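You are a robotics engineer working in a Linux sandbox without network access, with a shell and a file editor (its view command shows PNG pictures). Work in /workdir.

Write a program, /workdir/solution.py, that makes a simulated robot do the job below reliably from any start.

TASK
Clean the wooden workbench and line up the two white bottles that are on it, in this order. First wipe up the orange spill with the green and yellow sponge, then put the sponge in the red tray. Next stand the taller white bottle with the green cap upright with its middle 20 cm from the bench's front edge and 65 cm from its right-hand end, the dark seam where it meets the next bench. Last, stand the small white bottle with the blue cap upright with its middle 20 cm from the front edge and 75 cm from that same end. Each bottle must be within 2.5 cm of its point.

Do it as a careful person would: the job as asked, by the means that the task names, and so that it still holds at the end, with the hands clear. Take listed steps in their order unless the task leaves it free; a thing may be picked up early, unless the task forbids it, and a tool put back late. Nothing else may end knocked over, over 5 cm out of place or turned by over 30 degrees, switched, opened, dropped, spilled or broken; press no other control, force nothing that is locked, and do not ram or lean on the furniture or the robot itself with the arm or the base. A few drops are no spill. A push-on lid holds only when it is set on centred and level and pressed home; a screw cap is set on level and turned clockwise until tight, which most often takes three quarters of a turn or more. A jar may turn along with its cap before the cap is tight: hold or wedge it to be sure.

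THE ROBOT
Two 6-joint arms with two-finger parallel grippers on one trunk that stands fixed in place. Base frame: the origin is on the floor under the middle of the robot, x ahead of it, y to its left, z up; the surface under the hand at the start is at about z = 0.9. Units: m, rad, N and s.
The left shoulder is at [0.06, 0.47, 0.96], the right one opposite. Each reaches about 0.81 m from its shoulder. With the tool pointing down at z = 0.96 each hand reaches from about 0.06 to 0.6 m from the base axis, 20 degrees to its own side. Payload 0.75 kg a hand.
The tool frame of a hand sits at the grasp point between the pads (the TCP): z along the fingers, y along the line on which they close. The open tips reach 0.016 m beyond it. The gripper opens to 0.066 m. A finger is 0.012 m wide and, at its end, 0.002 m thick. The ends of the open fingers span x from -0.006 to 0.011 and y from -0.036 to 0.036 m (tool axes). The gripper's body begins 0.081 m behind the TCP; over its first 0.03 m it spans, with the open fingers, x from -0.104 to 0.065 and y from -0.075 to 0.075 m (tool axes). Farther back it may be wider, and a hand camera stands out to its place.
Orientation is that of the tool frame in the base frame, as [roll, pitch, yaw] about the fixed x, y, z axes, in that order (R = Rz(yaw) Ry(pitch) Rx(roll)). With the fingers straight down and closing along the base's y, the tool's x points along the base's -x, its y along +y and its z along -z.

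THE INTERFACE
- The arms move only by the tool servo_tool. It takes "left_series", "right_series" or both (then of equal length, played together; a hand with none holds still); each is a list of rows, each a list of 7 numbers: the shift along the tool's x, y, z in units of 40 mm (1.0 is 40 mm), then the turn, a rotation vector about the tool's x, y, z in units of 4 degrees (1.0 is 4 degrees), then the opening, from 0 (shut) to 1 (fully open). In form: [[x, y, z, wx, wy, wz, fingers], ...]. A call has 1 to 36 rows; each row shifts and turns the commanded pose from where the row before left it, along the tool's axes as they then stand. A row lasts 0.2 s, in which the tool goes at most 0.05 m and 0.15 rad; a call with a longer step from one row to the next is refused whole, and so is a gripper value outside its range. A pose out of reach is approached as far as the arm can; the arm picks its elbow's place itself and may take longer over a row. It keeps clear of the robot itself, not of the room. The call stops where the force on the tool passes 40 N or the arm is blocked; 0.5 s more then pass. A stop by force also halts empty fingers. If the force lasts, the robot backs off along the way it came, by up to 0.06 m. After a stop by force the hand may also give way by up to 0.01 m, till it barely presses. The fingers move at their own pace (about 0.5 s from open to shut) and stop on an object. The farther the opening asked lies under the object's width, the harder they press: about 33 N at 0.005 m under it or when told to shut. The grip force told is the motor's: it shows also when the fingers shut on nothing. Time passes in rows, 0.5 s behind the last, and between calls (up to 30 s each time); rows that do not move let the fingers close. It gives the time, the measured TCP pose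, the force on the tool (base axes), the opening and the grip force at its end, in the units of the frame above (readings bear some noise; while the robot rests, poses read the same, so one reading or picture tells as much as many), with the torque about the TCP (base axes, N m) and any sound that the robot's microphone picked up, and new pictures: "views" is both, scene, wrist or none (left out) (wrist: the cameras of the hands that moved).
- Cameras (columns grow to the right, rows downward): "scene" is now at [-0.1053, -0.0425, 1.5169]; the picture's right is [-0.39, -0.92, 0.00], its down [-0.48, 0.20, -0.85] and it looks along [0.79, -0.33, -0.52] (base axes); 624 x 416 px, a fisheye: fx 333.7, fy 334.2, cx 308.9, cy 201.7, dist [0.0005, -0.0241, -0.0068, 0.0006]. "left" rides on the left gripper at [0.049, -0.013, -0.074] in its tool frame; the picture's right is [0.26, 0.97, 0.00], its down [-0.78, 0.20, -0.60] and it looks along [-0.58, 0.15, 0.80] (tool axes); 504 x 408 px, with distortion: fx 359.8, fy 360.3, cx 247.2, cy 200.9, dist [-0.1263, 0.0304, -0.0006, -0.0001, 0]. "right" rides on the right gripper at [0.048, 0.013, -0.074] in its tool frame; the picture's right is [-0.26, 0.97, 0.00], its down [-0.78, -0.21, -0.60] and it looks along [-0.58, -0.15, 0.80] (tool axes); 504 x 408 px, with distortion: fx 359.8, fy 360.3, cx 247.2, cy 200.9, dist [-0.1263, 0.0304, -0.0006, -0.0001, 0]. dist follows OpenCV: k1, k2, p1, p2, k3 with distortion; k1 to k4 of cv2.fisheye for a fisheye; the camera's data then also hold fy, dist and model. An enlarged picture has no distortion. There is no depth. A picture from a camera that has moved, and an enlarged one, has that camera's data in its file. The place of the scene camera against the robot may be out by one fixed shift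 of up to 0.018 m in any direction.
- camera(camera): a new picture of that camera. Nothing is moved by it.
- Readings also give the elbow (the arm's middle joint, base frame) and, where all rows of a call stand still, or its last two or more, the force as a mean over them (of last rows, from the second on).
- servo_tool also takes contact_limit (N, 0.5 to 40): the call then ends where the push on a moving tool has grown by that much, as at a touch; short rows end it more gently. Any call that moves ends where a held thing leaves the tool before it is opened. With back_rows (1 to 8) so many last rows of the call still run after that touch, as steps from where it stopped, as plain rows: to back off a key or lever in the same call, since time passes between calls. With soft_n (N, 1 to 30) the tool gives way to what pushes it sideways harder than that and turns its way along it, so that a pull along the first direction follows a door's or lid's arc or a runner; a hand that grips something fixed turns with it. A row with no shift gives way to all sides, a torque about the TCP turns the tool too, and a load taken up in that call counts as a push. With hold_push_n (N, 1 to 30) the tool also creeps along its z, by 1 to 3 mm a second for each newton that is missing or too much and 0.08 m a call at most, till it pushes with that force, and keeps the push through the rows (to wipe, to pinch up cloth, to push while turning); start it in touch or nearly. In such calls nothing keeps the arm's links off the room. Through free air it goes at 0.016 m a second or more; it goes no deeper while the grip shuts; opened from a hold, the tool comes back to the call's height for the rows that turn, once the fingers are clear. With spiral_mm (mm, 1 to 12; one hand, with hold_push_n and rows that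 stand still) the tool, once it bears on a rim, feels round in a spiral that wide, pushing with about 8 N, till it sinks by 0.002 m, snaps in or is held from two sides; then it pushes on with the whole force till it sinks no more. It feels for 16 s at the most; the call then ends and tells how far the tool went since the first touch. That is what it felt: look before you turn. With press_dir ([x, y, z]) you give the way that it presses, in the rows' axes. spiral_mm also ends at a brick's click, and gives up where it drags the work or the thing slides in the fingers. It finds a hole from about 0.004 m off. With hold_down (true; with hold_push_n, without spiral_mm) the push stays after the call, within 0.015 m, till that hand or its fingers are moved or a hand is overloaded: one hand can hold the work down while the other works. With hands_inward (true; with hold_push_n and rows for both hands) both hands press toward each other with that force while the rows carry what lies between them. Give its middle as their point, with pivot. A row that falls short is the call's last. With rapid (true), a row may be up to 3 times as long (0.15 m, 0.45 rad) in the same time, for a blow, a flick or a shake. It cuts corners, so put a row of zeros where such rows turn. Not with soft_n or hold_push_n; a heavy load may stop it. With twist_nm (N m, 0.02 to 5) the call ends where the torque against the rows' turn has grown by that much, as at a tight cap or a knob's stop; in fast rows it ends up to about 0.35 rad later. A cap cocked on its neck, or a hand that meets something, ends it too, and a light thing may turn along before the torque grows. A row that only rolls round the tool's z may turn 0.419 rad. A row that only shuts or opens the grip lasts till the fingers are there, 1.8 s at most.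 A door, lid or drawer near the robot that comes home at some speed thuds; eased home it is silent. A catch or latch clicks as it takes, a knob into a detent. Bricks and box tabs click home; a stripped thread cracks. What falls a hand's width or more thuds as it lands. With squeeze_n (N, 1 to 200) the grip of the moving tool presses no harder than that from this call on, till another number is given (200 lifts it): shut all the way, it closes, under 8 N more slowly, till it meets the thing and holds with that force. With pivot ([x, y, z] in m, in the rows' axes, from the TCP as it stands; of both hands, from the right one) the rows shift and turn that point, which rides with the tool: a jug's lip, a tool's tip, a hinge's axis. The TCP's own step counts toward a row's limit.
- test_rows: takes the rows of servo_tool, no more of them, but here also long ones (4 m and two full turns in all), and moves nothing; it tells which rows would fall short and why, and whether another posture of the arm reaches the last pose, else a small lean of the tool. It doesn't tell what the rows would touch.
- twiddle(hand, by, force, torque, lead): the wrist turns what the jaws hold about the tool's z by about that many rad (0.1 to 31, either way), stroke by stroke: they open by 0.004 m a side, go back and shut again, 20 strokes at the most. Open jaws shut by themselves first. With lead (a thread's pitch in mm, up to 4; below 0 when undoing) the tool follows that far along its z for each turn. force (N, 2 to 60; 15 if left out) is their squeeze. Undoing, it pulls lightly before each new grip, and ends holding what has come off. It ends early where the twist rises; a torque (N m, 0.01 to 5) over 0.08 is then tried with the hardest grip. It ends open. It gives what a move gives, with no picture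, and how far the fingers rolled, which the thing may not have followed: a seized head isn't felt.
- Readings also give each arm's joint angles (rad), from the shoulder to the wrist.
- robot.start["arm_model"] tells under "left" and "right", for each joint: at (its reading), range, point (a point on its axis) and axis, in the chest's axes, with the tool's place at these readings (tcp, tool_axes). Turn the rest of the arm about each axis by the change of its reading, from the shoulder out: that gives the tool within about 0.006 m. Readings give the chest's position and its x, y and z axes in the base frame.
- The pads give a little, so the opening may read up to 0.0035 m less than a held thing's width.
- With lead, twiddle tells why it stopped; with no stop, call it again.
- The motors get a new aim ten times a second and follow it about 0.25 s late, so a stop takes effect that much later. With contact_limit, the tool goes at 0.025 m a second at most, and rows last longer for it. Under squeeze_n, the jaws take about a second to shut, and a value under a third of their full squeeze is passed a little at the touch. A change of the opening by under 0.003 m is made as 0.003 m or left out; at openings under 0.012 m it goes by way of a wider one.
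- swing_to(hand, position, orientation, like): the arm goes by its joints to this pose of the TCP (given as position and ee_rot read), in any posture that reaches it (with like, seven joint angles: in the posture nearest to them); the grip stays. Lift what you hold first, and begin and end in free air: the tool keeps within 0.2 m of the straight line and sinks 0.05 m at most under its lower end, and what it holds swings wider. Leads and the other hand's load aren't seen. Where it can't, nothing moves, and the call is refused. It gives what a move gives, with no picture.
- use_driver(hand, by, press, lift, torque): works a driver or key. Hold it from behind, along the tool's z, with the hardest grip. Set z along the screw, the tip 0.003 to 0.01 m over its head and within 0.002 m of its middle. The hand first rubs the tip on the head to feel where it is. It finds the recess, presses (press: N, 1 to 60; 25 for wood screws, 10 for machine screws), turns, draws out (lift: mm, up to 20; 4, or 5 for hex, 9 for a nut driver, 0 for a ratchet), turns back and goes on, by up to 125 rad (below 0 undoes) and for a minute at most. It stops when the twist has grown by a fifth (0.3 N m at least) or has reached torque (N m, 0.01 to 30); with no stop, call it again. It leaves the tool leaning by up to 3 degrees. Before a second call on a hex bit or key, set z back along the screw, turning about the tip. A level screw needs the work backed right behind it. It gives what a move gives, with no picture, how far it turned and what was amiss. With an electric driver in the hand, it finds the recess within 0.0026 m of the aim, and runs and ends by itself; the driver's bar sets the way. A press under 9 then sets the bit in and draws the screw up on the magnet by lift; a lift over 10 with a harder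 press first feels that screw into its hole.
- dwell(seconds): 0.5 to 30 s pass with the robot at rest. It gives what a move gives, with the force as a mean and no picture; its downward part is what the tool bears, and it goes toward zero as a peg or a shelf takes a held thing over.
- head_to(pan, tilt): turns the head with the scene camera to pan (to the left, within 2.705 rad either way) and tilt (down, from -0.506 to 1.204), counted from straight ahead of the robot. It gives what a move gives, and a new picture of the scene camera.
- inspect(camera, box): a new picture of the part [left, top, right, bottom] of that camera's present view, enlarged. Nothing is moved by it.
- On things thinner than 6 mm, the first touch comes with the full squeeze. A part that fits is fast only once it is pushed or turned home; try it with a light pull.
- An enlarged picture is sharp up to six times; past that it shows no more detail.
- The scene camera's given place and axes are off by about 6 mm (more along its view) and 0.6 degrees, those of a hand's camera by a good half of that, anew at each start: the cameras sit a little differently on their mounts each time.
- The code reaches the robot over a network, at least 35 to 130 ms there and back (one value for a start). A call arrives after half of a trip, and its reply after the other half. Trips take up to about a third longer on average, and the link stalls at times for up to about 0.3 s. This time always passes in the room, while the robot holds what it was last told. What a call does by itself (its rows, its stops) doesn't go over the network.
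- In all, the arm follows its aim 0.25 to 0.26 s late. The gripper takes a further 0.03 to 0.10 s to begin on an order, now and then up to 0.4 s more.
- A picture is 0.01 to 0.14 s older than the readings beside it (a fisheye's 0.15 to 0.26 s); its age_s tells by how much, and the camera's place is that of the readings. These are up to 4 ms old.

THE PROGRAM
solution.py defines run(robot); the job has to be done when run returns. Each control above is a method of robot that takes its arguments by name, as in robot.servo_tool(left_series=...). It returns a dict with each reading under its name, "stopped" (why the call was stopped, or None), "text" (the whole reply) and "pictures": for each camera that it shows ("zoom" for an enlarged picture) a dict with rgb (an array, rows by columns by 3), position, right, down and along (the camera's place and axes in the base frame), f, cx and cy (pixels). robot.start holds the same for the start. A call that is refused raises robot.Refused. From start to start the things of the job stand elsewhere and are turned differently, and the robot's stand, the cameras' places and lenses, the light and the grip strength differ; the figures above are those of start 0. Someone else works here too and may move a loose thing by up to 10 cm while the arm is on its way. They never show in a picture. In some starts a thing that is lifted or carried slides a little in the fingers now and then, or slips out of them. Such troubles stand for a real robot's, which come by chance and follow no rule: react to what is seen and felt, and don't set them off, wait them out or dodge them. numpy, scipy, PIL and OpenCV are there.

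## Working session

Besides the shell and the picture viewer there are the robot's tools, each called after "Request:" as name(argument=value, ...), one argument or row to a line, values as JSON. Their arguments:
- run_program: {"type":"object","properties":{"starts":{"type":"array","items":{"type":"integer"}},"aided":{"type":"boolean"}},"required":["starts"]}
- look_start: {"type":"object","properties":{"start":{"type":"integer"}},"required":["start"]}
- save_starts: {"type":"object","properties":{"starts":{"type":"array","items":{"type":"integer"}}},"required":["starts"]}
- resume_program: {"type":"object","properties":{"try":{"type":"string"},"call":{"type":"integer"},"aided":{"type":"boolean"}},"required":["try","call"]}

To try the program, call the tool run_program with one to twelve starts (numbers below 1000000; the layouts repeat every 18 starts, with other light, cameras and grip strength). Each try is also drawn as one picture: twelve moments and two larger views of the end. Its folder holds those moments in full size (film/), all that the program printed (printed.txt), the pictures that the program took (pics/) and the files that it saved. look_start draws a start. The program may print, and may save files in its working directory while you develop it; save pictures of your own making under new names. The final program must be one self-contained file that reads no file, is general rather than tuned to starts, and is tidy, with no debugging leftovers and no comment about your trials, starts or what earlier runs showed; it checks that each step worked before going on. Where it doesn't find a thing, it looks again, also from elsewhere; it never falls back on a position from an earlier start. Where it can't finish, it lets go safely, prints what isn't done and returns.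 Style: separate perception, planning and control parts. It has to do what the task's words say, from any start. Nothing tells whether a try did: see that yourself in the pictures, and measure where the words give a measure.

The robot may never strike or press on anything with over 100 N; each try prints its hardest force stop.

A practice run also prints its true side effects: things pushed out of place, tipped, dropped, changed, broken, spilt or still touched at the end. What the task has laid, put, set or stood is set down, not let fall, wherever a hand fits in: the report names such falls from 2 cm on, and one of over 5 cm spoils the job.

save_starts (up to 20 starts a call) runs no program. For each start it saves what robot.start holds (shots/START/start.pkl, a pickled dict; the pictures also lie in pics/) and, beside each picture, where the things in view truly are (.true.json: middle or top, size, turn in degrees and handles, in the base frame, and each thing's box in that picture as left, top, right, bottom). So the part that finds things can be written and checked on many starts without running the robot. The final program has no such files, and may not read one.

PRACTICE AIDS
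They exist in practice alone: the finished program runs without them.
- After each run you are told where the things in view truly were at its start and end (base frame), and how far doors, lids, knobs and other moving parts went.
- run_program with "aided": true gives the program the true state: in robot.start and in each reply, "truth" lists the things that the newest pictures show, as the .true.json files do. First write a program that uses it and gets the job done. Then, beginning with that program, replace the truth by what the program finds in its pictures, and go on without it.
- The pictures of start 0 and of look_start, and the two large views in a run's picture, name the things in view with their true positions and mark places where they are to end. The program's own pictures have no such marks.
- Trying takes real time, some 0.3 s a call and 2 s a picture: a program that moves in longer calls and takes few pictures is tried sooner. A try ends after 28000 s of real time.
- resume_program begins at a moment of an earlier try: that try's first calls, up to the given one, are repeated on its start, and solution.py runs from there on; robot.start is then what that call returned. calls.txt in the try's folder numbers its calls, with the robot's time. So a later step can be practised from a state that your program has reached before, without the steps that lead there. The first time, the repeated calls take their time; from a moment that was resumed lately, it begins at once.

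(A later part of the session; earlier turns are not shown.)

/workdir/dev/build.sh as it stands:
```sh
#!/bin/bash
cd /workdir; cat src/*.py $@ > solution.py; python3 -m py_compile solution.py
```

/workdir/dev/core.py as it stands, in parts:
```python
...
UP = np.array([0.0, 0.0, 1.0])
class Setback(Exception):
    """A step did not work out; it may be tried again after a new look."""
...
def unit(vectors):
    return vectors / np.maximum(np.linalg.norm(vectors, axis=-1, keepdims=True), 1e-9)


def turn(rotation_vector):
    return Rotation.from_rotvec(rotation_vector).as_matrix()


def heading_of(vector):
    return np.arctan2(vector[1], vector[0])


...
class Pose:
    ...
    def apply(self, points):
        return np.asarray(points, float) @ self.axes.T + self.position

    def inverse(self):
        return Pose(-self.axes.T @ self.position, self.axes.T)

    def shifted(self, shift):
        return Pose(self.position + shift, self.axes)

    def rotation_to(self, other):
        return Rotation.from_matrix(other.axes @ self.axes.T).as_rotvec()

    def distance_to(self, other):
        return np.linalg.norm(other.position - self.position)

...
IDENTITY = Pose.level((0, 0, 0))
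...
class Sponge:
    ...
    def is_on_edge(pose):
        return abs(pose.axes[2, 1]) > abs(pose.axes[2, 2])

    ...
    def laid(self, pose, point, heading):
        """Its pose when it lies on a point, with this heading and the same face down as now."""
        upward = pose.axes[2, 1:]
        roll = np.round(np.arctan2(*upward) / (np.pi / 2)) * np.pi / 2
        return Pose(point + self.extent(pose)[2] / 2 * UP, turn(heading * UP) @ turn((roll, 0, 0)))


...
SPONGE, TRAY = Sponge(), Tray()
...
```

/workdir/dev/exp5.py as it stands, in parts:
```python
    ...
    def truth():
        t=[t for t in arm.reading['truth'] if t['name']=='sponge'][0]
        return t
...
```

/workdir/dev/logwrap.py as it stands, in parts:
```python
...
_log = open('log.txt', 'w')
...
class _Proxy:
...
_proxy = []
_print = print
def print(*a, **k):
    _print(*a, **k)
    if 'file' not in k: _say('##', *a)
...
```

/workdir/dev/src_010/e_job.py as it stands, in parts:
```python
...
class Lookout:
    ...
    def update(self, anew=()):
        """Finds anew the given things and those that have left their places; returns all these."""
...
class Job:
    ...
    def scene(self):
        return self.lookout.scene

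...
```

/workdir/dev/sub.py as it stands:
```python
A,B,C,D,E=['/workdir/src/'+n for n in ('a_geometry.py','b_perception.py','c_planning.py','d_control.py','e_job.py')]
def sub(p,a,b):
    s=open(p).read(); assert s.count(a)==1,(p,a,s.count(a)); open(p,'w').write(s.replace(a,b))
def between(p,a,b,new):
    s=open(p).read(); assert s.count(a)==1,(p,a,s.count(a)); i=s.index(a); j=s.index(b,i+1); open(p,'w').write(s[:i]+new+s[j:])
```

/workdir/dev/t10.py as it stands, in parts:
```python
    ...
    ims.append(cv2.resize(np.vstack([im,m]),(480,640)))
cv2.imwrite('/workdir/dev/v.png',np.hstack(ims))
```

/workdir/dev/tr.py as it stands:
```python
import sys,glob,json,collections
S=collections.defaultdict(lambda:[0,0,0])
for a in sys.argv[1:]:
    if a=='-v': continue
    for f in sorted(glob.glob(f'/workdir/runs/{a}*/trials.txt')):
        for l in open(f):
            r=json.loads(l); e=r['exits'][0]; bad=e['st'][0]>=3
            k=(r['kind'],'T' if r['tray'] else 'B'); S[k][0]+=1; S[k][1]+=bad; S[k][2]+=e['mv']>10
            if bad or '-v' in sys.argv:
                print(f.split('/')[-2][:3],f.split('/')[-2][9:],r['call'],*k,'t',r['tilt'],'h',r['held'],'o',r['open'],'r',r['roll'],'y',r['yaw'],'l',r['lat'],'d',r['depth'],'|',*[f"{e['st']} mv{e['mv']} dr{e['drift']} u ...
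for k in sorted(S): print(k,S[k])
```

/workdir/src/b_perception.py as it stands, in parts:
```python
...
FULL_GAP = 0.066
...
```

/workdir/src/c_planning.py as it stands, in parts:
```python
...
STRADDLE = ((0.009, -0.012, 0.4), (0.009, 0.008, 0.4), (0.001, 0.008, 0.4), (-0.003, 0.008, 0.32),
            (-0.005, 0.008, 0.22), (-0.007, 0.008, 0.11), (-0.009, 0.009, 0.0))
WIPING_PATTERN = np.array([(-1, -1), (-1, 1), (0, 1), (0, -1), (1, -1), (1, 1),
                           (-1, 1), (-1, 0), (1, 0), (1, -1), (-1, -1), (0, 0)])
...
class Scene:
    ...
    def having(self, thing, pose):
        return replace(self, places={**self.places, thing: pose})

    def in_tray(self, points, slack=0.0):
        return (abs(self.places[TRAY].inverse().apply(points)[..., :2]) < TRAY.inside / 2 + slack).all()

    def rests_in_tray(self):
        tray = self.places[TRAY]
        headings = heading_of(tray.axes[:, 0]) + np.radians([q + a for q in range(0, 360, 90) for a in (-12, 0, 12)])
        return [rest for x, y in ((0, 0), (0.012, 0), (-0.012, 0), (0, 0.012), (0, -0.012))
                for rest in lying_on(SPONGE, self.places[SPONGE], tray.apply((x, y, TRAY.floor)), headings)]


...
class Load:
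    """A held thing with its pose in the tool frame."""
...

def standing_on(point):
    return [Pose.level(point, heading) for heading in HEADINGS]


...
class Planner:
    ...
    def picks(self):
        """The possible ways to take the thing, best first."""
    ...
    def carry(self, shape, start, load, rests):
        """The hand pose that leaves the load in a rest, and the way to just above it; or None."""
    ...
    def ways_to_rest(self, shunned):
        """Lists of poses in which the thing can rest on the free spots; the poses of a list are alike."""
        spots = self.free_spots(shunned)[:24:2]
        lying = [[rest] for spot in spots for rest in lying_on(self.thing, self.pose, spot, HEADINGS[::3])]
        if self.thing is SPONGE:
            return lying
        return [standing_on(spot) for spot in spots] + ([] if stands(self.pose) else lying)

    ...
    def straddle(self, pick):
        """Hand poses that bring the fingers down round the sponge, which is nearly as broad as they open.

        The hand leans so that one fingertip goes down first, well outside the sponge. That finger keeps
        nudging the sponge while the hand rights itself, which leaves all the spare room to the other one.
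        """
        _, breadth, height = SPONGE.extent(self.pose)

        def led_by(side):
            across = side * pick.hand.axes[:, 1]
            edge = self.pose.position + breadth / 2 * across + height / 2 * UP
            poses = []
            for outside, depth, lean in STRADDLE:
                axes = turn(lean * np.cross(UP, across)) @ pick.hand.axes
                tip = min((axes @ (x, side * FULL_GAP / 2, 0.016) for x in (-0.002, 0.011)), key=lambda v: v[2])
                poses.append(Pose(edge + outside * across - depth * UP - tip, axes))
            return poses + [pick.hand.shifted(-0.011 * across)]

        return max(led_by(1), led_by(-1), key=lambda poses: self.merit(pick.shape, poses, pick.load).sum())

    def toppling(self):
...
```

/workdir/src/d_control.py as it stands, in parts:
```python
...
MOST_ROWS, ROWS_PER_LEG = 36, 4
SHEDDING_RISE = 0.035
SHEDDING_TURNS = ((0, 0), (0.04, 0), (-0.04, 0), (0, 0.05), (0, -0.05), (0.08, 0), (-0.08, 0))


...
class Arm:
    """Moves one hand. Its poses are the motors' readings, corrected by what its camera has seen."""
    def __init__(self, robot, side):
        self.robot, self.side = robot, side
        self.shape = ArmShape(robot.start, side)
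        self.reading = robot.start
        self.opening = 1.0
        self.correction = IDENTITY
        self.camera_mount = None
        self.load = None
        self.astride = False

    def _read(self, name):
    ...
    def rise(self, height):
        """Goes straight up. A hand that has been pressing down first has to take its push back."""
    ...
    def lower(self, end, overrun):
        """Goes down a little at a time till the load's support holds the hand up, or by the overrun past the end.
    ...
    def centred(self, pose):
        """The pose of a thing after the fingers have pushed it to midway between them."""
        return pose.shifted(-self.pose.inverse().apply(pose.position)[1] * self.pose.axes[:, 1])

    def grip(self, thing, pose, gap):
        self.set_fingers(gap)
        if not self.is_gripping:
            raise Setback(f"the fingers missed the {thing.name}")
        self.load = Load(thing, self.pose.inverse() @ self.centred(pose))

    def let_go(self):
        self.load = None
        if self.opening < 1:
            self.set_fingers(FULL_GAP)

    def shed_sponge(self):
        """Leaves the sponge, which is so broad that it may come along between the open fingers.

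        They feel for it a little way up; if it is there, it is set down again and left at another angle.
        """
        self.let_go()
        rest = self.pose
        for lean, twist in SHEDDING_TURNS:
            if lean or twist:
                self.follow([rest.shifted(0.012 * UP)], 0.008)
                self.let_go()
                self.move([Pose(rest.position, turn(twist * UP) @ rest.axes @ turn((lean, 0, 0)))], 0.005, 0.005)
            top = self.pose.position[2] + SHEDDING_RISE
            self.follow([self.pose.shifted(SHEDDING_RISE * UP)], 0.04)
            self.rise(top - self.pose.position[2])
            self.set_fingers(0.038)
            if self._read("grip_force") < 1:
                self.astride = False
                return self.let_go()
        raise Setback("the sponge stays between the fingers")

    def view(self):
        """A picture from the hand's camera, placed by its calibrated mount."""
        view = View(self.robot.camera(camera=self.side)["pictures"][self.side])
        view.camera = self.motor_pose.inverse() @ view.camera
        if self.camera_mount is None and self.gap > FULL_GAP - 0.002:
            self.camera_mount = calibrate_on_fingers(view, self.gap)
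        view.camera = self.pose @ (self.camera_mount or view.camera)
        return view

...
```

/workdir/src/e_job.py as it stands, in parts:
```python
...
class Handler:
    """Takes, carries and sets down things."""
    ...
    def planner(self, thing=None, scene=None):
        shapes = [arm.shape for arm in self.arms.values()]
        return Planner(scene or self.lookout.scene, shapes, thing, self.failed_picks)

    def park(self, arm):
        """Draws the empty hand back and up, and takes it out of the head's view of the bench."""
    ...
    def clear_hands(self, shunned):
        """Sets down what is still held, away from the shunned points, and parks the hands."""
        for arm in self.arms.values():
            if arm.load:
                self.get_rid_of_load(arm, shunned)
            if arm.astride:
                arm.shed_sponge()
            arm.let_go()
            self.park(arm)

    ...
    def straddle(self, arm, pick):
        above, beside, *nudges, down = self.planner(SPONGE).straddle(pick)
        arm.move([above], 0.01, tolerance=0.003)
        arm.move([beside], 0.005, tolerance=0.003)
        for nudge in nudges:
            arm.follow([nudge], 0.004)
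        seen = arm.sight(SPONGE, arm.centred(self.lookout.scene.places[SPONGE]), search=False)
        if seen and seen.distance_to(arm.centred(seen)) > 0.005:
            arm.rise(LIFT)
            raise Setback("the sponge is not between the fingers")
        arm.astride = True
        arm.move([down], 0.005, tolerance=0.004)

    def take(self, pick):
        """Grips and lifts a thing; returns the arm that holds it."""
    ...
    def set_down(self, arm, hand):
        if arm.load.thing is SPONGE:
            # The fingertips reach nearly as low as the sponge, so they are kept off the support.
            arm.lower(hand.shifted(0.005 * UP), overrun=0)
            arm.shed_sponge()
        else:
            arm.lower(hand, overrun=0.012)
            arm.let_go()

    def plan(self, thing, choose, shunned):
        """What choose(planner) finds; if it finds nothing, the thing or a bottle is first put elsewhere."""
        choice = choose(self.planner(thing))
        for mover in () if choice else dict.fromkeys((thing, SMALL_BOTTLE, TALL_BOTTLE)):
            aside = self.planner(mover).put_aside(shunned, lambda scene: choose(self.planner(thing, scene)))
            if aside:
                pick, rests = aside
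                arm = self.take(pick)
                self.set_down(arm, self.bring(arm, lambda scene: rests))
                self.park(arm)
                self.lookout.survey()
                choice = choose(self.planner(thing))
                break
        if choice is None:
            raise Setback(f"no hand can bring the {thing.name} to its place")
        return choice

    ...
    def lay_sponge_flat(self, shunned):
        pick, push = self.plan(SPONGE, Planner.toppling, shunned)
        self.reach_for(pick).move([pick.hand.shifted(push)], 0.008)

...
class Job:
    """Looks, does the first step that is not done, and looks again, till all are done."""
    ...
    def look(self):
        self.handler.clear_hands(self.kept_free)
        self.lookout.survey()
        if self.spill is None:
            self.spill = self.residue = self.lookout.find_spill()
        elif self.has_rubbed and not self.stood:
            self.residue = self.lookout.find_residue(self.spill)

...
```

Request:
run_program(
  starts=[17,1,10,15],
  aided=true,
)

```text
start 17: the program ran to its end; ended at 180 s after 150 calls; force stops 1, the hardest at 40 N; side effects: sponge was laid on the spill, not wiped over it; picture: runs/025_start17/film.png
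truly, at the start (base frame, m): sponge middle [0.363, -0.283, 0.916]; red tray middle [0.504, -0.294, 0.922], turned 101.0 degrees; tyre sealant bottle middle [0.473, 0.062, 0.965], turned 25.0 degrees; tyre bench top top [0.418, -0.03, 0.9], turned -90.0 degrees; thread lock bottle middle [0.287, 0.089, 0.945], turned 155.0 degrees; tube patch middle [0.35, -0.37, 0.901], turned 90.0 degrees; tube patch middle [0.37, -0.41, 0.901], turned 90.0 degrees; tube patch middle [0.35, -0.45, 0.901], turned 90.0 degrees; half-filled inner tube middle [0.45, -0.63, 0.915], turned 130.0 degrees
truly, at the end (base frame, m): sponge middle [0.509, -0.326, 0.92]; red tray middle [0.5, -0.303, 0.922], turned 100.0 degrees; tyre sealant bottle middle [0.473, 0.062, 0.965], turned 25.0 degrees; tyre bench top top [0.418, -0.03, 0.9], turned -90.0 degrees; thread lock bottle middle [0.287, 0.089, 0.945], turned 155.0 degrees; tube patch middle [0.35, -0.45, 0.901], turned 90.0 degrees; scooter wheel middle [0.42, 0.57, 0.925], turned -70.0 degrees; tube patch middle [0.37, -0.41, 0.901], turned 90.0 degrees; tube patch middle [0.35, -0.37, 0.901], turned 90.0 degrees; half-filled inner tube middle [0.45, -0.63, 0.915], turned 130.0 degrees; rubber mallet middle [0.595, 0.27, 0.929], turned 90.0 degrees
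truly, parts that move: patch press start button slides from 0 (shut) to 3 (open) mm: -0 at the start, -0 to -0 on the way, -0 at the end; patch press power switch turns from 0 (shut) to 50 (open) degrees: -0 at the start, -0 to -0 on the way, -0 at the end; bead breaker lever turns from 0 (shut) to 70 (open) degrees: -0 at the start, -0 to -0 on the way, -0 at the end; tyre inflator vent button slides from 0 (shut) to 3 (open) mm: -0 at the start, -0 to -0 on the way, -0 at the end
Setback 1 
Setback 3 the right hand was stopped in row 4 (right hand): the force on the tool passed its limit at 40 N (the readings are from after the stop); the commanded pose is now the measured one
no picks

start 1: the program ran to its end; ended at 64 s after 56 calls; force stops 0; side effects: sponge was laid on the spill, not wiped over it; picture: runs/025_start1/film.png
truly, at the start (base frame, m): sponge middle [0.261, 0.021, 0.916]; red tray middle [0.45, -0.18, 0.922], turned 90.0 degrees; tyre sealant bottle middle [0.428, 0.266, 0.965], turned -68.0 degrees; tyre bench top top [0.368, 0.12, 0.9], turned -90.0 degrees; thread lock bottle middle [0.323, 0.281, 0.945], turned -138.0 degrees; tube patch middle [0.3, -0.22, 0.901], turned 90.0 degrees; tube patch middle [0.32, -0.26, 0.901], turned 90.0 degrees; tube patch middle [0.3, -0.3, 0.901], turned 90.0 degrees; air hose middle [0.637, 0.143, 0.912]; rubber mallet middle [0.545, 0.42, 0.929], turned 90.0 degrees; half-filled inner tube middle [0.4, -0.48, 0.915], turned 130.0 degrees
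truly, at the end (base frame, m): sponge middle [0.461, -0.193, 0.92]; red tray middle [0.45, -0.166, 0.922], turned 91.0 degrees; tyre sealant bottle middle [0.428, 0.266, 0.965], turned -68.0 degrees; tyre bench top top [0.368, 0.12, 0.9], turned -90.0 degrees; thread lock bottle middle [0.323, 0.281, 0.945], turned -138.0 degrees; half-filled inner tube middle [0.4, -0.48, 0.915], turned 130.0 degrees; tube patch middle [0.3, -0.3, 0.901], turned 90.0 degrees; half-filled inner tube middle [0.36, -0.75, 0.915], turned 130.0 degrees; tube patch middle [0.32, -0.26, 0.901], turned 90.0 degrees; rubber mallet middle [0.545, 0.42, 0.929], turned 90.0 degrees; scooter wheel middle [0.37, 0.72, 0.925], turned -70.0 degrees; patch press power switch middle [0.58, -0.555, 0.924], turned to -0.0 degrees (shut 0.0, open 50.0); patch press start button middle [0.593, -0.5, 0.93], slid to -0.0 (shut 0.0, open 0.003); tube patch middle [0.3, -0.22, 0.901], turned 90.0 degrees
truly, parts that move: patch press power switch turns from 0 (shut) to 50 (open) degrees: -0 at the start, -0 to -0 on the way, -0 at the end; patch press start button slides from 0 (shut) to 3 (open) mm: -0 at the start, -0 to -0 on the way, -0 at the end; tyre inflator vent button slides from 0 (shut) to 3 (open) mm: -0 at the start, -0 to -0 on the way, -0 at the end; bead breaker lever turns from 0 (shut) to 70 (open) degrees: -0 at the start, -0 to -0 on the way, -0 at the end
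no picks

start 10: the program ran to its end; ended at 77 s after 66 calls; force stops 0; side effects: sponge was laid on the spill, not wiped over it; picture: runs/025_start10/film.png
truly, at the start (base frame, m): sponge middle [0.405, -0.148, 0.916]; red tray middle [0.447, -0.337, 0.922], turned 167.0 degrees; tyre sealant bottle middle [0.441, 0.126, 0.965], turned 99.0 degrees; tyre bench top top [0.368, 0.02, 0.9], turned -90.0 degrees; thread lock bottle middle [0.261, 0.155, 0.945], turned -34.0 degrees; tube patch middle [0.3, -0.32, 0.901], turned 90.0 degrees; tube patch middle [0.32, -0.36, 0.901], turned 90.0 degrees; tube patch middle [0.3, -0.4, 0.901], turned 90.0 degrees; air hose middle [0.637, 0.043, 0.912]; half-filled inner tube middle [0.4, -0.58, 0.915], turned 130.0 degrees; air chuck middle [0.71, -0.085, 0.957], turned -90.0 degrees
truly, at the end (base frame, m): sponge middle [0.465, -0.342, 0.92]; red tray middle [0.44, -0.324, 0.922], turned 167.0 degrees; tyre sealant bottle middle [0.441, 0.126, 0.965], turned 99.0 degrees; tyre bench top top [0.368, 0.02, 0.9], turned -90.0 degrees; thread lock bottle middle [0.261, 0.155, 0.945], turned -34.0 degrees; half-filled inner tube middle [0.4, -0.58, 0.915], turned 130.0 degrees; tube patch middle [0.3, -0.4, 0.901], turned 90.0 degrees; scooter wheel middle [0.37, 0.62, 0.925], turned -70.0 degrees; tube patch middle [0.32, -0.36, 0.901], turned 90.0 degrees; tube patch middle [0.3, -0.32, 0.901], turned 90.0 degrees; rubber mallet middle [0.545, 0.32, 0.929], turned 90.0 degrees; patch press start button middle [0.593, -0.6, 0.93], slid to -0.0 (shut 0.0, open 0.003); patch press power switch middle [0.58, -0.655, 0.924], turned to -0.0 degrees (shut 0.0, open 50.0); half-filled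 inner tube middle [0.36, -0.85, 0.915], turned 130.0 degrees
truly, parts that move: patch press start button slides from 0 (shut) to 3 (open) mm: -0 at the start, -0 to -0 on the way, -0 at the end; patch press power switch turns from 0 (shut) to 50 (open) degrees: -0 at the start, -0 to -0 on the way, -0 at the end; tyre inflator vent button slides from 0 (shut) to 3 (open) mm: -0 at the start, -0 to -0 on the way, -0 at the end; tyre inflator fill button slides from 0 (shut) to 3 (open) mm: -0 at the start, -0 to -0 on the way, -0 at the end; bead breaker lever turns from 0 (shut) to 70 (open) degrees: -0 at the start, -0 to -0 on the way, -0 at the end
no picks

start 15: the program ran to its end; ended at 1525 s after 1290 calls; force stops 3, the hardest at 40 N; side effects: tray fail was pushed out of place; sponge was dropped, not set down; picture: runs/025_start15/film.png
truly, at the start (base frame, m): sponge middle [0.313, -0.24, 0.916]; red tray middle [0.457, -0.224, 0.922], turned 85.0 degrees; tyre sealant bottle middle [0.474, 0.118, 0.965], turned -84.0 degrees; tyre bench top top [0.368, 0.02, 0.9], turned -90.0 degrees; thread lock bottle middle [0.39, 0.141, 0.945], turned -27.0 degrees; tube patch middle [0.3, -0.32, 0.901], turned 90.0 degrees; tube patch middle [0.32, -0.36, 0.901], turned 90.0 degrees; tube patch middle [0.3, -0.4, 0.901], turned 90.0 degrees; air hose middle [0.637, 0.043, 0.912]; air chuck middle [0.71, -0.085, 0.957], turned -90.0 degrees
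truly, at the end (base frame, m): sponge middle [0.421, -0.295, 0.92]; red tray middle [0.434, -0.274, 0.922], turned 87.0 degrees; tyre sealant bottle middle [0.474, 0.118, 0.965], turned -84.0 degrees; tyre bench top top [0.368, 0.02, 0.9], turned -90.0 degrees; thread lock bottle middle [0.39, 0.141, 0.945], turned -27.0 degrees; tube patch middle [0.3, -0.32, 0.901], turned 90.0 degrees; tube patch middle [0.32, -0.36, 0.901], turned 90.0 degrees; tube patch middle [0.3, -0.4, 0.901], turned 90.0 degrees; scooter wheel middle [0.37, 0.62, 0.925], turned -70.0 degrees; half-filled inner tube middle [0.4, -0.58, 0.915], turned 130.0 degrees; rubber mallet middle [0.545, 0.32, 0.929], turned 90.0 degrees; patch press start button middle [0.593, -0.6, 0.93], slid to -0.0 (shut 0.0, open 0.003); air chuck middle [0.71, -0.085, 0.957], turned -90.0 degrees; small tyre middle [0.452, -0.202, 0.61], turned 115.0 degrees; air hose middle [0.637, 0.043, 0.912]; small tyre middle [0.448, -0.436, 0.61], turned -59.0 degrees
truly, parts that move: patch press start button slides from 0 (shut) to 3 (open) mm: -0 at the start, -0 to -0 on the way, -0 at the end; patch press power switch turns from 0 (shut) to 50 (open) degrees: -0 at the start, -0 to -0 on the way, -0 at the end; bead breaker lever turns from 0 (shut) to 70 (open) degrees: -0 at the start, -0 to -0 on the way, -0 at the end; tyre inflator vent button slides from 0 (shut) to 3 (open) mm: -0 at the start, -0 to -0 on the way, -0 at the end; compressor power switch turns from 0 (shut) to 50 (open) degrees: -0 at the start, -0 to -0 on the way, -0 at the end; compressor drain valve turns from 0 (shut) to 90 (open) degrees: -0 at the start, -0 to -0 on the way, -0 at the end; tyre inflator pressure dial turns from 0 (shut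) to 120 (open) degrees: -0 at the start, -0 to -0 on the way, -0 at the end; tyre inflator fill button slides from 0 (shut) to 3 (open) mm: -0 at the start, -0 to -0 on the way, -0 at the end
Setback 1 
toppling
Setback 5 
Setback 7 
Setback 9 
Setback 11 
Setback 13 
toppling
Setback 14 the hand's camera does not see the sponge where it was
toppling
Setback 16 the right hand was stopped in row 3 (right hand): the force on the tool passed its limit at 40 N (the readings are from after the stop); the commanded pose is now the measured one
Setback 18 
Setback 19 the right hand was stopped in row 3 (right hand): the force on the tool passed its limit at 40 N (the readings are from after the stop); the commanded pose is now the measured one
Setback 21 
Setback 23 
Setback 24 the right hand was stopped in row 13 (right hand): the force on the tool passed its limit at 40 N (the readings are from after the stop); the commanded pose is now the measured one
Setback 26 
Setback 28 
Setback 30
```

```bash
cd /workdir; python3 dev/tr.py 025
```

```text
025 10 46 brisk T t 25 h [5, 3] o [1, 0] r -0.8 y -1.7 l -1.1 d 14 | [36,4] mv4 dr-2 up45 s[0.9,29,10] [0,0]; [0,0] mv3 dr-1 up46 s[1.0,-7,4] ;
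025 15 39 brisk T t 25 h [2, 2] o [0, 0] r 0.1 y 0.3 l -0.7 d 16 | [22,8] mv3 dr-2 up44 s[1.0,24,16] [0,0]; [0,0] mv4 dr-3 up43 s[1.0,1,1] ;
025 15 132 brisk T t 25 h [3, 6] o [0, 0] r 0.2 y -0.3 l -1.1 d 18 | [16,8] mv3 dr-1 up39 s[0.99,19,16] [1,0]; [21,8] mv1 dr-4 up42 s[0.94,24,15] [19,19]; [17,16] mv9 dr-3 up40 s[0.28,-8,3] ;
('air', 'T') [2, 0, 0]
('brisk', 'T') [8, 3, 0]
('diag', 'T') [4, 0, 2]
('level', 'T') [4, 0, 0]
```

```bash
cd /workdir; for r in 1 10 17; do echo == $r; grep -B1 "red t \[" runs/025_start$r/log.txt | grep -v survey| cut -c1-170 | sed 's/, /,/g' | head -8; done; echo; grep -B2 "STOP stopped.*force" runs/025_start1[57]/log.txt -h | cut -c1-150 | sed 's/, /,/g'; python3 dev/tr.py -v 025 | cut -c1-150
```

```text
== 1
40 ser move<run r5 t47 p[0.467,-0.174,0.989] F[2.9,3.6,6.6] g0.030/11.7 | spong [0.466,-0.185,0.979] 0.998
41 ser lower<run r7 t49 p[0.464,-0.179,0.937] F[2.8,2.9,7.1] g0.030/11.9 | spong [0.464,-0.191,0.928] 0.946 | red t [0.451,-0.18,0.922] 0
--
43 ser lower<run r3 t52 p[0.464,-0.178,0.928] F[-3.6,-5.3,6.2] g0.030/12.2 | spong [0.463,-0.19,0.921] 0.938
44 ser set_fingers<let_go r2 t53 p[0.464,-0.177,0.928] F[-3.1,-3.0,7.2] g0.065/0.2 | spong [0.464,-0.19,0.92] 0.936 | red t [0.452,-0.165,0.922] 0
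45 cam view<see
46 ser exit_<run r2 t54 p[0.46,-0.18,0.965] F[-0.3,-1.9,-8.4] g0.066/0.2 | spong [0.461,-0.193,0.92] 0.936 | red t [0.45,-0.166,0.922] 0
== 10
12 ser move<reach_for r5 t15 p[0.345,-0.326,1.06] F[-0.3,0.0,5.6] g0.066/0.0
13 ser move<reach_for r4 t17 p[0.379,-0.233,1.014] F[-11.6,-7.7,-3.6] g0.066/0.1 | red t [0.439,-0.308,0.922] 0
--
43 ser move<run r2 t53 p[0.462,-0.344,0.999] F[2.4,0.8,7.5] g0.031/10.0 | spong [0.463,-0.34,0.989] 1.009
44 ser lower<run r7 t55 p[0.464,-0.342,0.949] F[1.8,0.2,8.8] g0.031/10.1 | spong [0.464,-0.337,0.942] 0.972 | red t [0.441,-0.308,0.922] 0
45 ser lower<run r3 t56 p[0.462,-0.344,0.942] F[1.2,1.5,6.9] g0.031/10.1 | spong [0.463,-0.339,0.933] 0.955 | red t [0.443,-0.309,0.922] 0
46 ser lower<run r3 t58 p[0.463,-0.342,0.935] F[2.7,1.7,7.7] g0.031/9.5 | spong [0.464,-0.337,0.925] 0.944
47 ser set_fingers<let_go r2 t59 p[0.462,-0.342,0.934] F[-2.0,1.1,3.9] g0.066/0.0 | spong [0.466,-0.338,0.921] 0.937 | red t [0.44,-0.322,0.922] 0
== 17
56 ser move<straddle r2 t64 p[0.526,-0.322,0.956] F[14.6,2.5,14.5] g0.065/0.0
57 ser move<straddle r2 t65 p[0.524,-0.322,0.954] F[17.3,5.6,16.1] g0.065/0.0 | spong [0.51,-0.306,0.92] 0.936 | red t [0.503,-0.296,0.922] 0
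58 ser move<straddle r1 t66 p[0.523,-0.324,0.953] F[4.3,4.5,15.3] g0.065/0.1 | spong [0.509,-0.309,0.92] 0.936 | red t [0.502,-0.298,0.922] 0
59 ser straddle<reach_for r2 t67 p[0.52,-0.32,0.948] F[0.1,1.7,14.0] g0.065/0.0 | spong [0.509,-0.31,0.92] 0.936 | red t [0.501,-0.3,0.922] 0
--
## Setback 3 the right hand was stopped in row 4 (right hand): the force on the tool passed its limit at 40 N (the readings are from after the stop); the commanded pose i
143 ser park<clear_hands r6 t173 p[0.515,-0.375,1.024] F[-2.5,1.1,-9.6] g0.066/0.0 | spong [0.509,-0.326,0.92] 0.936 | red t [0.5,-0.303,0.922] 0

717 ser move<lay_sponge_flat r4 t849 p[0.295,-0.082,0.961] F[-13.5,-16.0,-2.5] g0.066/0.1 | spong [0.298,-0.116,0.93] 0.964
718 ser park<clear_hands r6 t851 p[0.327,-0.082,1.03] F[-18.7,-20.2,-10.3] g0.066/0.0 | spong [0.298,-0.091,0.916] 0.932
719 ser park<clear_hands r3 t852 p[0.331,-0.076,1.076] F[13.2,13.3,8.9] g0.066/0.0 STOP stopped in row 3 (right hand): the force on the tool passe
--
803 ser set_fingers<let_go r2 t953 p[0.295,-0.111,0.964] F[-0.7,-1.0,-8.1] g0.066/0.1
804 ser park<clear_hands r6 t955 p[0.322,-0.109,1.053] F[-18.2,-18.9,-11.2] g0.066/0.0
805 ser park<clear_hands r3 t956 p[0.324,-0.106,1.091] F[-12.3,-10.9,-10.5] g0.066/0.1 STOP stopped in row 3 (right hand): the force on the tool p
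--
987 cam view<survey
988 ser survey<look r12 t1174 p[0.277,-0.519,1.148] F[11.9,-1.1,8.1] g0.066/0.1 | spong [0.268,-0.512,1.109] 1.134
989 ser survey<look r13 t1179 p[0.411,-0.148,1.151] F[-12.4,-11.5,-19.2] g0.066/0.1 STOP stopped in row 13 (right hand): the force on the tool pas
--
140 ser move<straddle r4 t168 p[0.528,-0.34,0.967] F[-2.0,0.1,10.7] g0.065/0.0 | spong [0.511,-0.323,0.92] 0.936
141 ser move<straddle r4 t170 p[0.528,-0.341,0.967] F[14.4,1.3,28.7] g0.064/0.0
142 ser move<straddle r4 t172 p[0.528,-0.34,0.967] F[3.6,1.2,3.0] g0.065/0.0 STOP stopped in row 4 (right hand): the force on the tool passed its 
025 1 43 brisk T t 25 h [1, 1] o [0, 0] r 6.6 y -2.8 l 1.3 d 23 | [0,0] mv4 dr-2 up37 s[1.0,7,5] ;
025 10 46 brisk T t 25 h [5, 3] o [1, 0] r -0.8 y -1.7 l -1.1 d 14 | [36,4] mv4 dr-2 up45 s[0.9,29,10] [0,0]; [0,0] mv3 dr-1 up46 s[1.0,-7,4] ;
025 15 39 brisk T t 25 h [2, 2] o [0, 0] r 0.1 y 0.3 l -0.7 d 16 | [22,8] mv3 dr-2 up44 s[1.0,24,16] [0,0]; [0,0] mv4 dr-3 up43 s[1.0,1,1] ;
025 15 132 brisk T t 25 h [3, 6] o [0, 0] r 0.2 y -0.3 l -1.1 d 18 | [16,8] mv3 dr-1 up39 s[0.99,19,16] [1,0]; [21,8] mv1 dr-4 up42 s[0.94,24,15] [19,
025 15 251 level T t 20 h [1, 0] o [0, 0] r -0.0 y 0.6 l -0.4 d 24 | [0,0] mv3 dr-3 up44 s[1.0,1,1] ;
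025 15 337 level T t 26 h [1, 1] o [0, 0] r 0.3 y 1.4 l -0.7 d 16 | [0,0] mv2 dr-1 up41 s[1.0,2,0] ;
025 15 423 diag T t 25 h [2, 4] o [0, 0] r 0.5 y 0.4 l -1.1 d 18 | [0,0] mv0 dr1 up45 s[0.95,2,1] ;
025 15 505 diag T t 25 h [1, 1] o [0, 0] r 0.2 y 1.9 l -0.5 d 18 | [0,0] mv13 dr0 up46 s[0.88,1,4] ;
025 15 596 air T t 25 h [8, 1] o [0, 0] r 0.5 y 1.6 l -0.8 d 15 | [0,0] mv0 dr-1 up44 s[1.0,2,0] ;
025 15 759 air T t 25 h [9, 1] o [0, 0] r 0.2 y 0.7 l -0.5 d 16 | [0,0] mv1 dr-1 up43 s[1.0,1,1] ;
025 15 843 brisk T t 12 h [1, 1] o [0, 0] r -0.1 y 0.9 l -0.4 d 18 | [0,0] mv1 dr-1 up44 s[1.0,1,1] ;
025 15 930 brisk T t 25 h [2, 1] o [0, 0] r 0.2 y 1.7 l -0.4 d 21 | [0,0] mv1 dr-1 up45 s[1.0,1,1] ;
025 15 1027 level T t 31 h [2, 3] o [0, 0] r 1.5 y 1.8 l -0.3 d 14 | [0,0] mv2 dr0 up44 s[1.0,-1,2] ;
025 15 1118 level T t 30 h [0, 1] o [0, 0] r 0.2 y -1.2 l -0.7 d 24 | [0,0] mv1 dr0 up42 s[1.0,4,2] ;
025 15 1201 diag T t 31 h [2, 3] o [0, 0] r 0.1 y 0.9 l -1.0 d 15 | [0,0] mv1 dr-1 up46 s[0.98,3,1] ;
025 15 1284 diag T t 21 h [1, 0] o [0, 0] r -0.3 y 0.8 l -0.5 d 21 | [0,0] mv15 dr0 up48 s[0.92,2,3] ;
025 17 42 brisk T t 30 h [10, 11] o [0, 0] r -2.8 y 1.5 l -1.2 d 14 | [0,0] mv1 dr1 up43 s[1.0,-8,5] ;
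025 17 127 brisk T t 25 h [3, 2] o [0, 0] r 3.4 y -0.2 l -0.2 d 15 | [0,0] mv2 dr-1 up42 s[1.0,-2,3] ;
('air', 'T') [2, 0, 0]
('brisk', 'T') [8, 3, 0]
('diag', 'T') [4, 0, 2]
('level', 'T') [4, 0, 0]
```

```bash
cd /workdir; cat > /tmp/p.py <<'EOF'
import sys; sys.path.insert(0,'/workdir/dev')
from sub import *
between(D,'    def shed_sponge(self):','    def view(self):','')
sub(D,'''SHEDDING_RISE = 0.035
SHEDDING_TURNS = ((0, 0), (0.04, 0), (-0.04, 0), (0, 0.05), (0, -0.05), (0.08, 0), (-0.08, 0))
''','')
sub(D,'        self.astride = False\n','        self.astride = None  # The pose of the sponge while it lies between the open fingers.\n')
sub(C,'''WIPING_PATTERN =''','''UNHOOKING = ((0.0, -0.01, 0.35), (0.0, 0.014, 0.35), (0.009, 0.014, 0.35))
WIPING_PATTERN =''')
sub(C,'''def standing_on(point):''','''def leaning_poses(hand, side, edge, table):
    """Hand poses that put the fingertip of one side by a point of the sponge's top edge, as the table says."""
    across, poses = side * unit(hand.axes[:, 1] * (1, 1, 0)), []
    for outside, depth, lean in table:
        axes = turn(lean * np.cross(UP, across)) @ hand.axes
        tip = min((axes @ (x, side * FULL_GAP / 2, 0.016) for x in (-0.002, 0.011)), key=lambda v: v[2])
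        poses.append(Pose(edge + outside * across - depth * UP - tip, axes))
    return poses


def unhooking(hand, lying, hanging):
    """Hand poses that lay back the sponge that hangs on a fingertip, and draw that finger off it sideways."""
    slope = hanging.axes[:, 1] * hanging.axes[2, 1]
    side = 1 if slope @ hand.axes[:, 1] > 0 else -1
    edge = hand.apply((0.004, side * FULL_GAP / 2, 0.016))
    edge[2] = lying.position[2] + SPONGE.size[2] / 2
    return leaning_poses(hand, side, edge, UNHOOKING)


def standing_on(point):''')
between(C,'''            poses = []
            for outside, depth, lean in STRADDLE:''','''
        return max(led_by(1)''','''            return leaning_poses(pick.hand, side, edge, STRADDLE) + [pick.hand.shifted(-0.011 * across)]
''')
sub(E,'''            if arm.astride:
                arm.shed_sponge()
''','''            if arm.astride:
                self.leave_sponge(arm)
''')
sub(E,'        arm.astride = True\n','        arm.astride = arm.centred(self.lookout.scene.places[SPONGE])\n')
sub(E,'''            arm.lower(hand.shifted(0.005 * UP), overrun=0)
            arm.shed_sponge()
''','''            arm.astride = hand @ arm.load.hold
            arm.lower(hand.shifted(0.005 * UP), overrun=0)
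            self.leave_sponge(arm)
''')
sub(E,'''    def plan(self, thing, choose, shunned):''','''    def leave_sponge(self, arm):
        """Opens and raises the hand. The sponge is so broad that it may hang on at a fingertip."""
        arm.let_go()
        hand, lying = arm.pose, arm.astride
        seen = arm.sight(SPONGE, lying)
        if seen and abs(seen.position[2] - lying.position[2]) < 0.012:
            lying = seen
        for _ in range(5):
            arm.follow([arm.pose.shifted(0.06 * UP)], 0.04)
            seen = arm.sight(SPONGE, lying)
            if seen is None or seen.apply(SPONGE.skin)[:, 2].max() < lying.apply(SPONGE.skin)[:, 2].max() + 0.013:
                arm.astride = None
                return
            for pose in unhooking(hand, lying, seen):
                arm.move([pose], 0.008, tolerance=0.003)
        raise Setback("the sponge hangs on at the fingers")

    def plan(self, thing, choose, shunned):''')
sub(D,'''        self.load = Load(thing, self.pose.inverse() @ self.centred(pose))
''','''        self.load, self.astride = Load(thing, self.pose.inverse() @ self.centred(pose)), None
''')
EOF
python3 /tmp/p.py
cat > dev/exp8.py <<'EOF'


def run(robot):
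    """Release statistics."""
    px=_Proxy(robot); _proxy.append(px)
    job=Job(px); h=job.handler; lk=h.lookout; rng=np.random.default_rng(int(robot.start['left_position'][1]*1e5)%1000+SEED)
    out=open('trials.txt','w'); G=dict(on=False,base=0.9,slow=False,ev=[],seen=None)
    def tr():
        t=px.truth['sponge']; return np.array(t['centre']), t['top_z']
    def state():
        c,top=tr(); return f"{round((c[2]-G['base']-0.016)*1000)}/{round((top-c[2]-0.016)*1000)}"
    fo,si,mo=Arm.follow,Arm.sight,Arm.move
    def follow(self,w,step=0.03,**o):
        if G['on'] and step==0.04 and G['slow']:
            G['slow']=False; return self.rise(0.042)
        return fo(self,w,step,**o)
    def sight(self,thing,exp,search=True):
        s=si(self,thing,exp,search)
        if G['on']:
            G['seen']=s
            G['ev'].append(f"[{state()} see "+(f"{round((s.apply(SPONGE.skin)[:,2].max()-exp.apply(SPONGE.skin)[:,2].max())*1000)},{round(np.degrees(np.arcsin(s.axes[2,1])))}]" if s else 'None]'))
        return s
    def move(self,*a,**o):
        mo(self,*a,**o)
        if G['on']: G['ev'].append(state())
    Arm.follow,Arm.sight,Arm.move=follow,sight,move
    le=Handler.leave_sponge
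    def leave(self,arm):
        G.update(on=True,ev=[]); c0=tr()[0]; n=px.n; slow=G['slow']; t0=np.array(px.truth['red tray']['centre'])
        try: le(self,arm)
        finally:
            G['on']=False
            print(n,'T' if G['base']>0.9 else 'B','slow' if slow else 'fast',*G['ev'],'mv',round(np.linalg.norm((tr()[0]-c0)[:2])*1000),'tray',round(np.linalg.norm(px.truth['red tray']['centre']-t0)*1000),file=out); out.flush()
    Handler.leave_sponge=leave
    need=True
    for i in range(CYCLES):
        try:
            if px.r and px.n>CALLS: break
            if need: job.look(); need=False
            pl=h.planner(SPONGE); sc=lk.scene
            if SPONGE.is_on_edge(sc.places[SPONGE]):
                need=True; print('toppling'); h.lay_sponge_flat(job.kept_free); continue
            if not pl.picks: _print('no picks'); break
            pick=pl.picks[0]
            for a in h.arms.values():
                if a.shape is not pick.shape: h.park(a)
            arm=h.take(pick)
            pl=h.planner(SPONGE); ways=pl.ways_to_rest(job.kept_free)
            ways=[w for w in ways if w[0].position[0]>sc.corner.position[0]+0.1]
            ways.sort(key=lambda w: w[0].distance_to(sc.places[SPONGE])+0.03*np.linalg.norm(w[0].rotation_to(sc.places[SPONGE]))+0.03*rng.random())
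            if px.n>CALLS-130 or sc.in_tray(sc.places[SPONGE].position): ways=[sc.rests_in_tray()]+ways
            plan=next(filter(None,(pl.carry(arm.shape,arm.pose,arm.load,r) for r in ways)))
            G['base']=0.904 if sc.in_tray(plan[0].position) else 0.9
            arm.move(plan[1],0.02); G['slow']=i%3!=2
            h.set_down(arm,plan[0]); s2=G['seen']
            c=tr()[0]
            if s2 is None or c[2]-G['base']>0.019: need=True; continue
            lk.scene=lk.scene.having(SPONGE,SPONGE.laid(s2,np.array([c[0],c[1],G['base']]),heading_of(s2.axes[:,0])))
            arm.rise(0.03); arm.correction=IDENTITY
        except (Setback,StopIteration) as e:
            print('Setback',i,str(e)[:60]); need=True
            if 'not found' in str(e): break
    _log.close(); _pickle.dump(_sights, open('sights.pkl', 'wb'))
SEED,CYCLES,CALLS=0,32,380
EOF
dev/build.sh dev/logwrap.py dev/exp8.py; sed -n 12,14p runs/025_start10/log.txt | cut -c1-200
```

```text
11 ser move<reach_for r4 t14 p[0.308, -0.428, 1.112] F[0.3, -0.8, 7.0] g0.066/0.0
12 ser move<reach_for r5 t15 p[0.345, -0.326, 1.06] F[-0.3, 0.0, 5.6] g0.066/0.0
13 ser move<reach_for r4 t17 p[0.379, -0.233, 1.014] F[-11.6, -7.7, -3.6] g0.066/0.1 | red t [0.439, -0.308, 0.922] 0
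```

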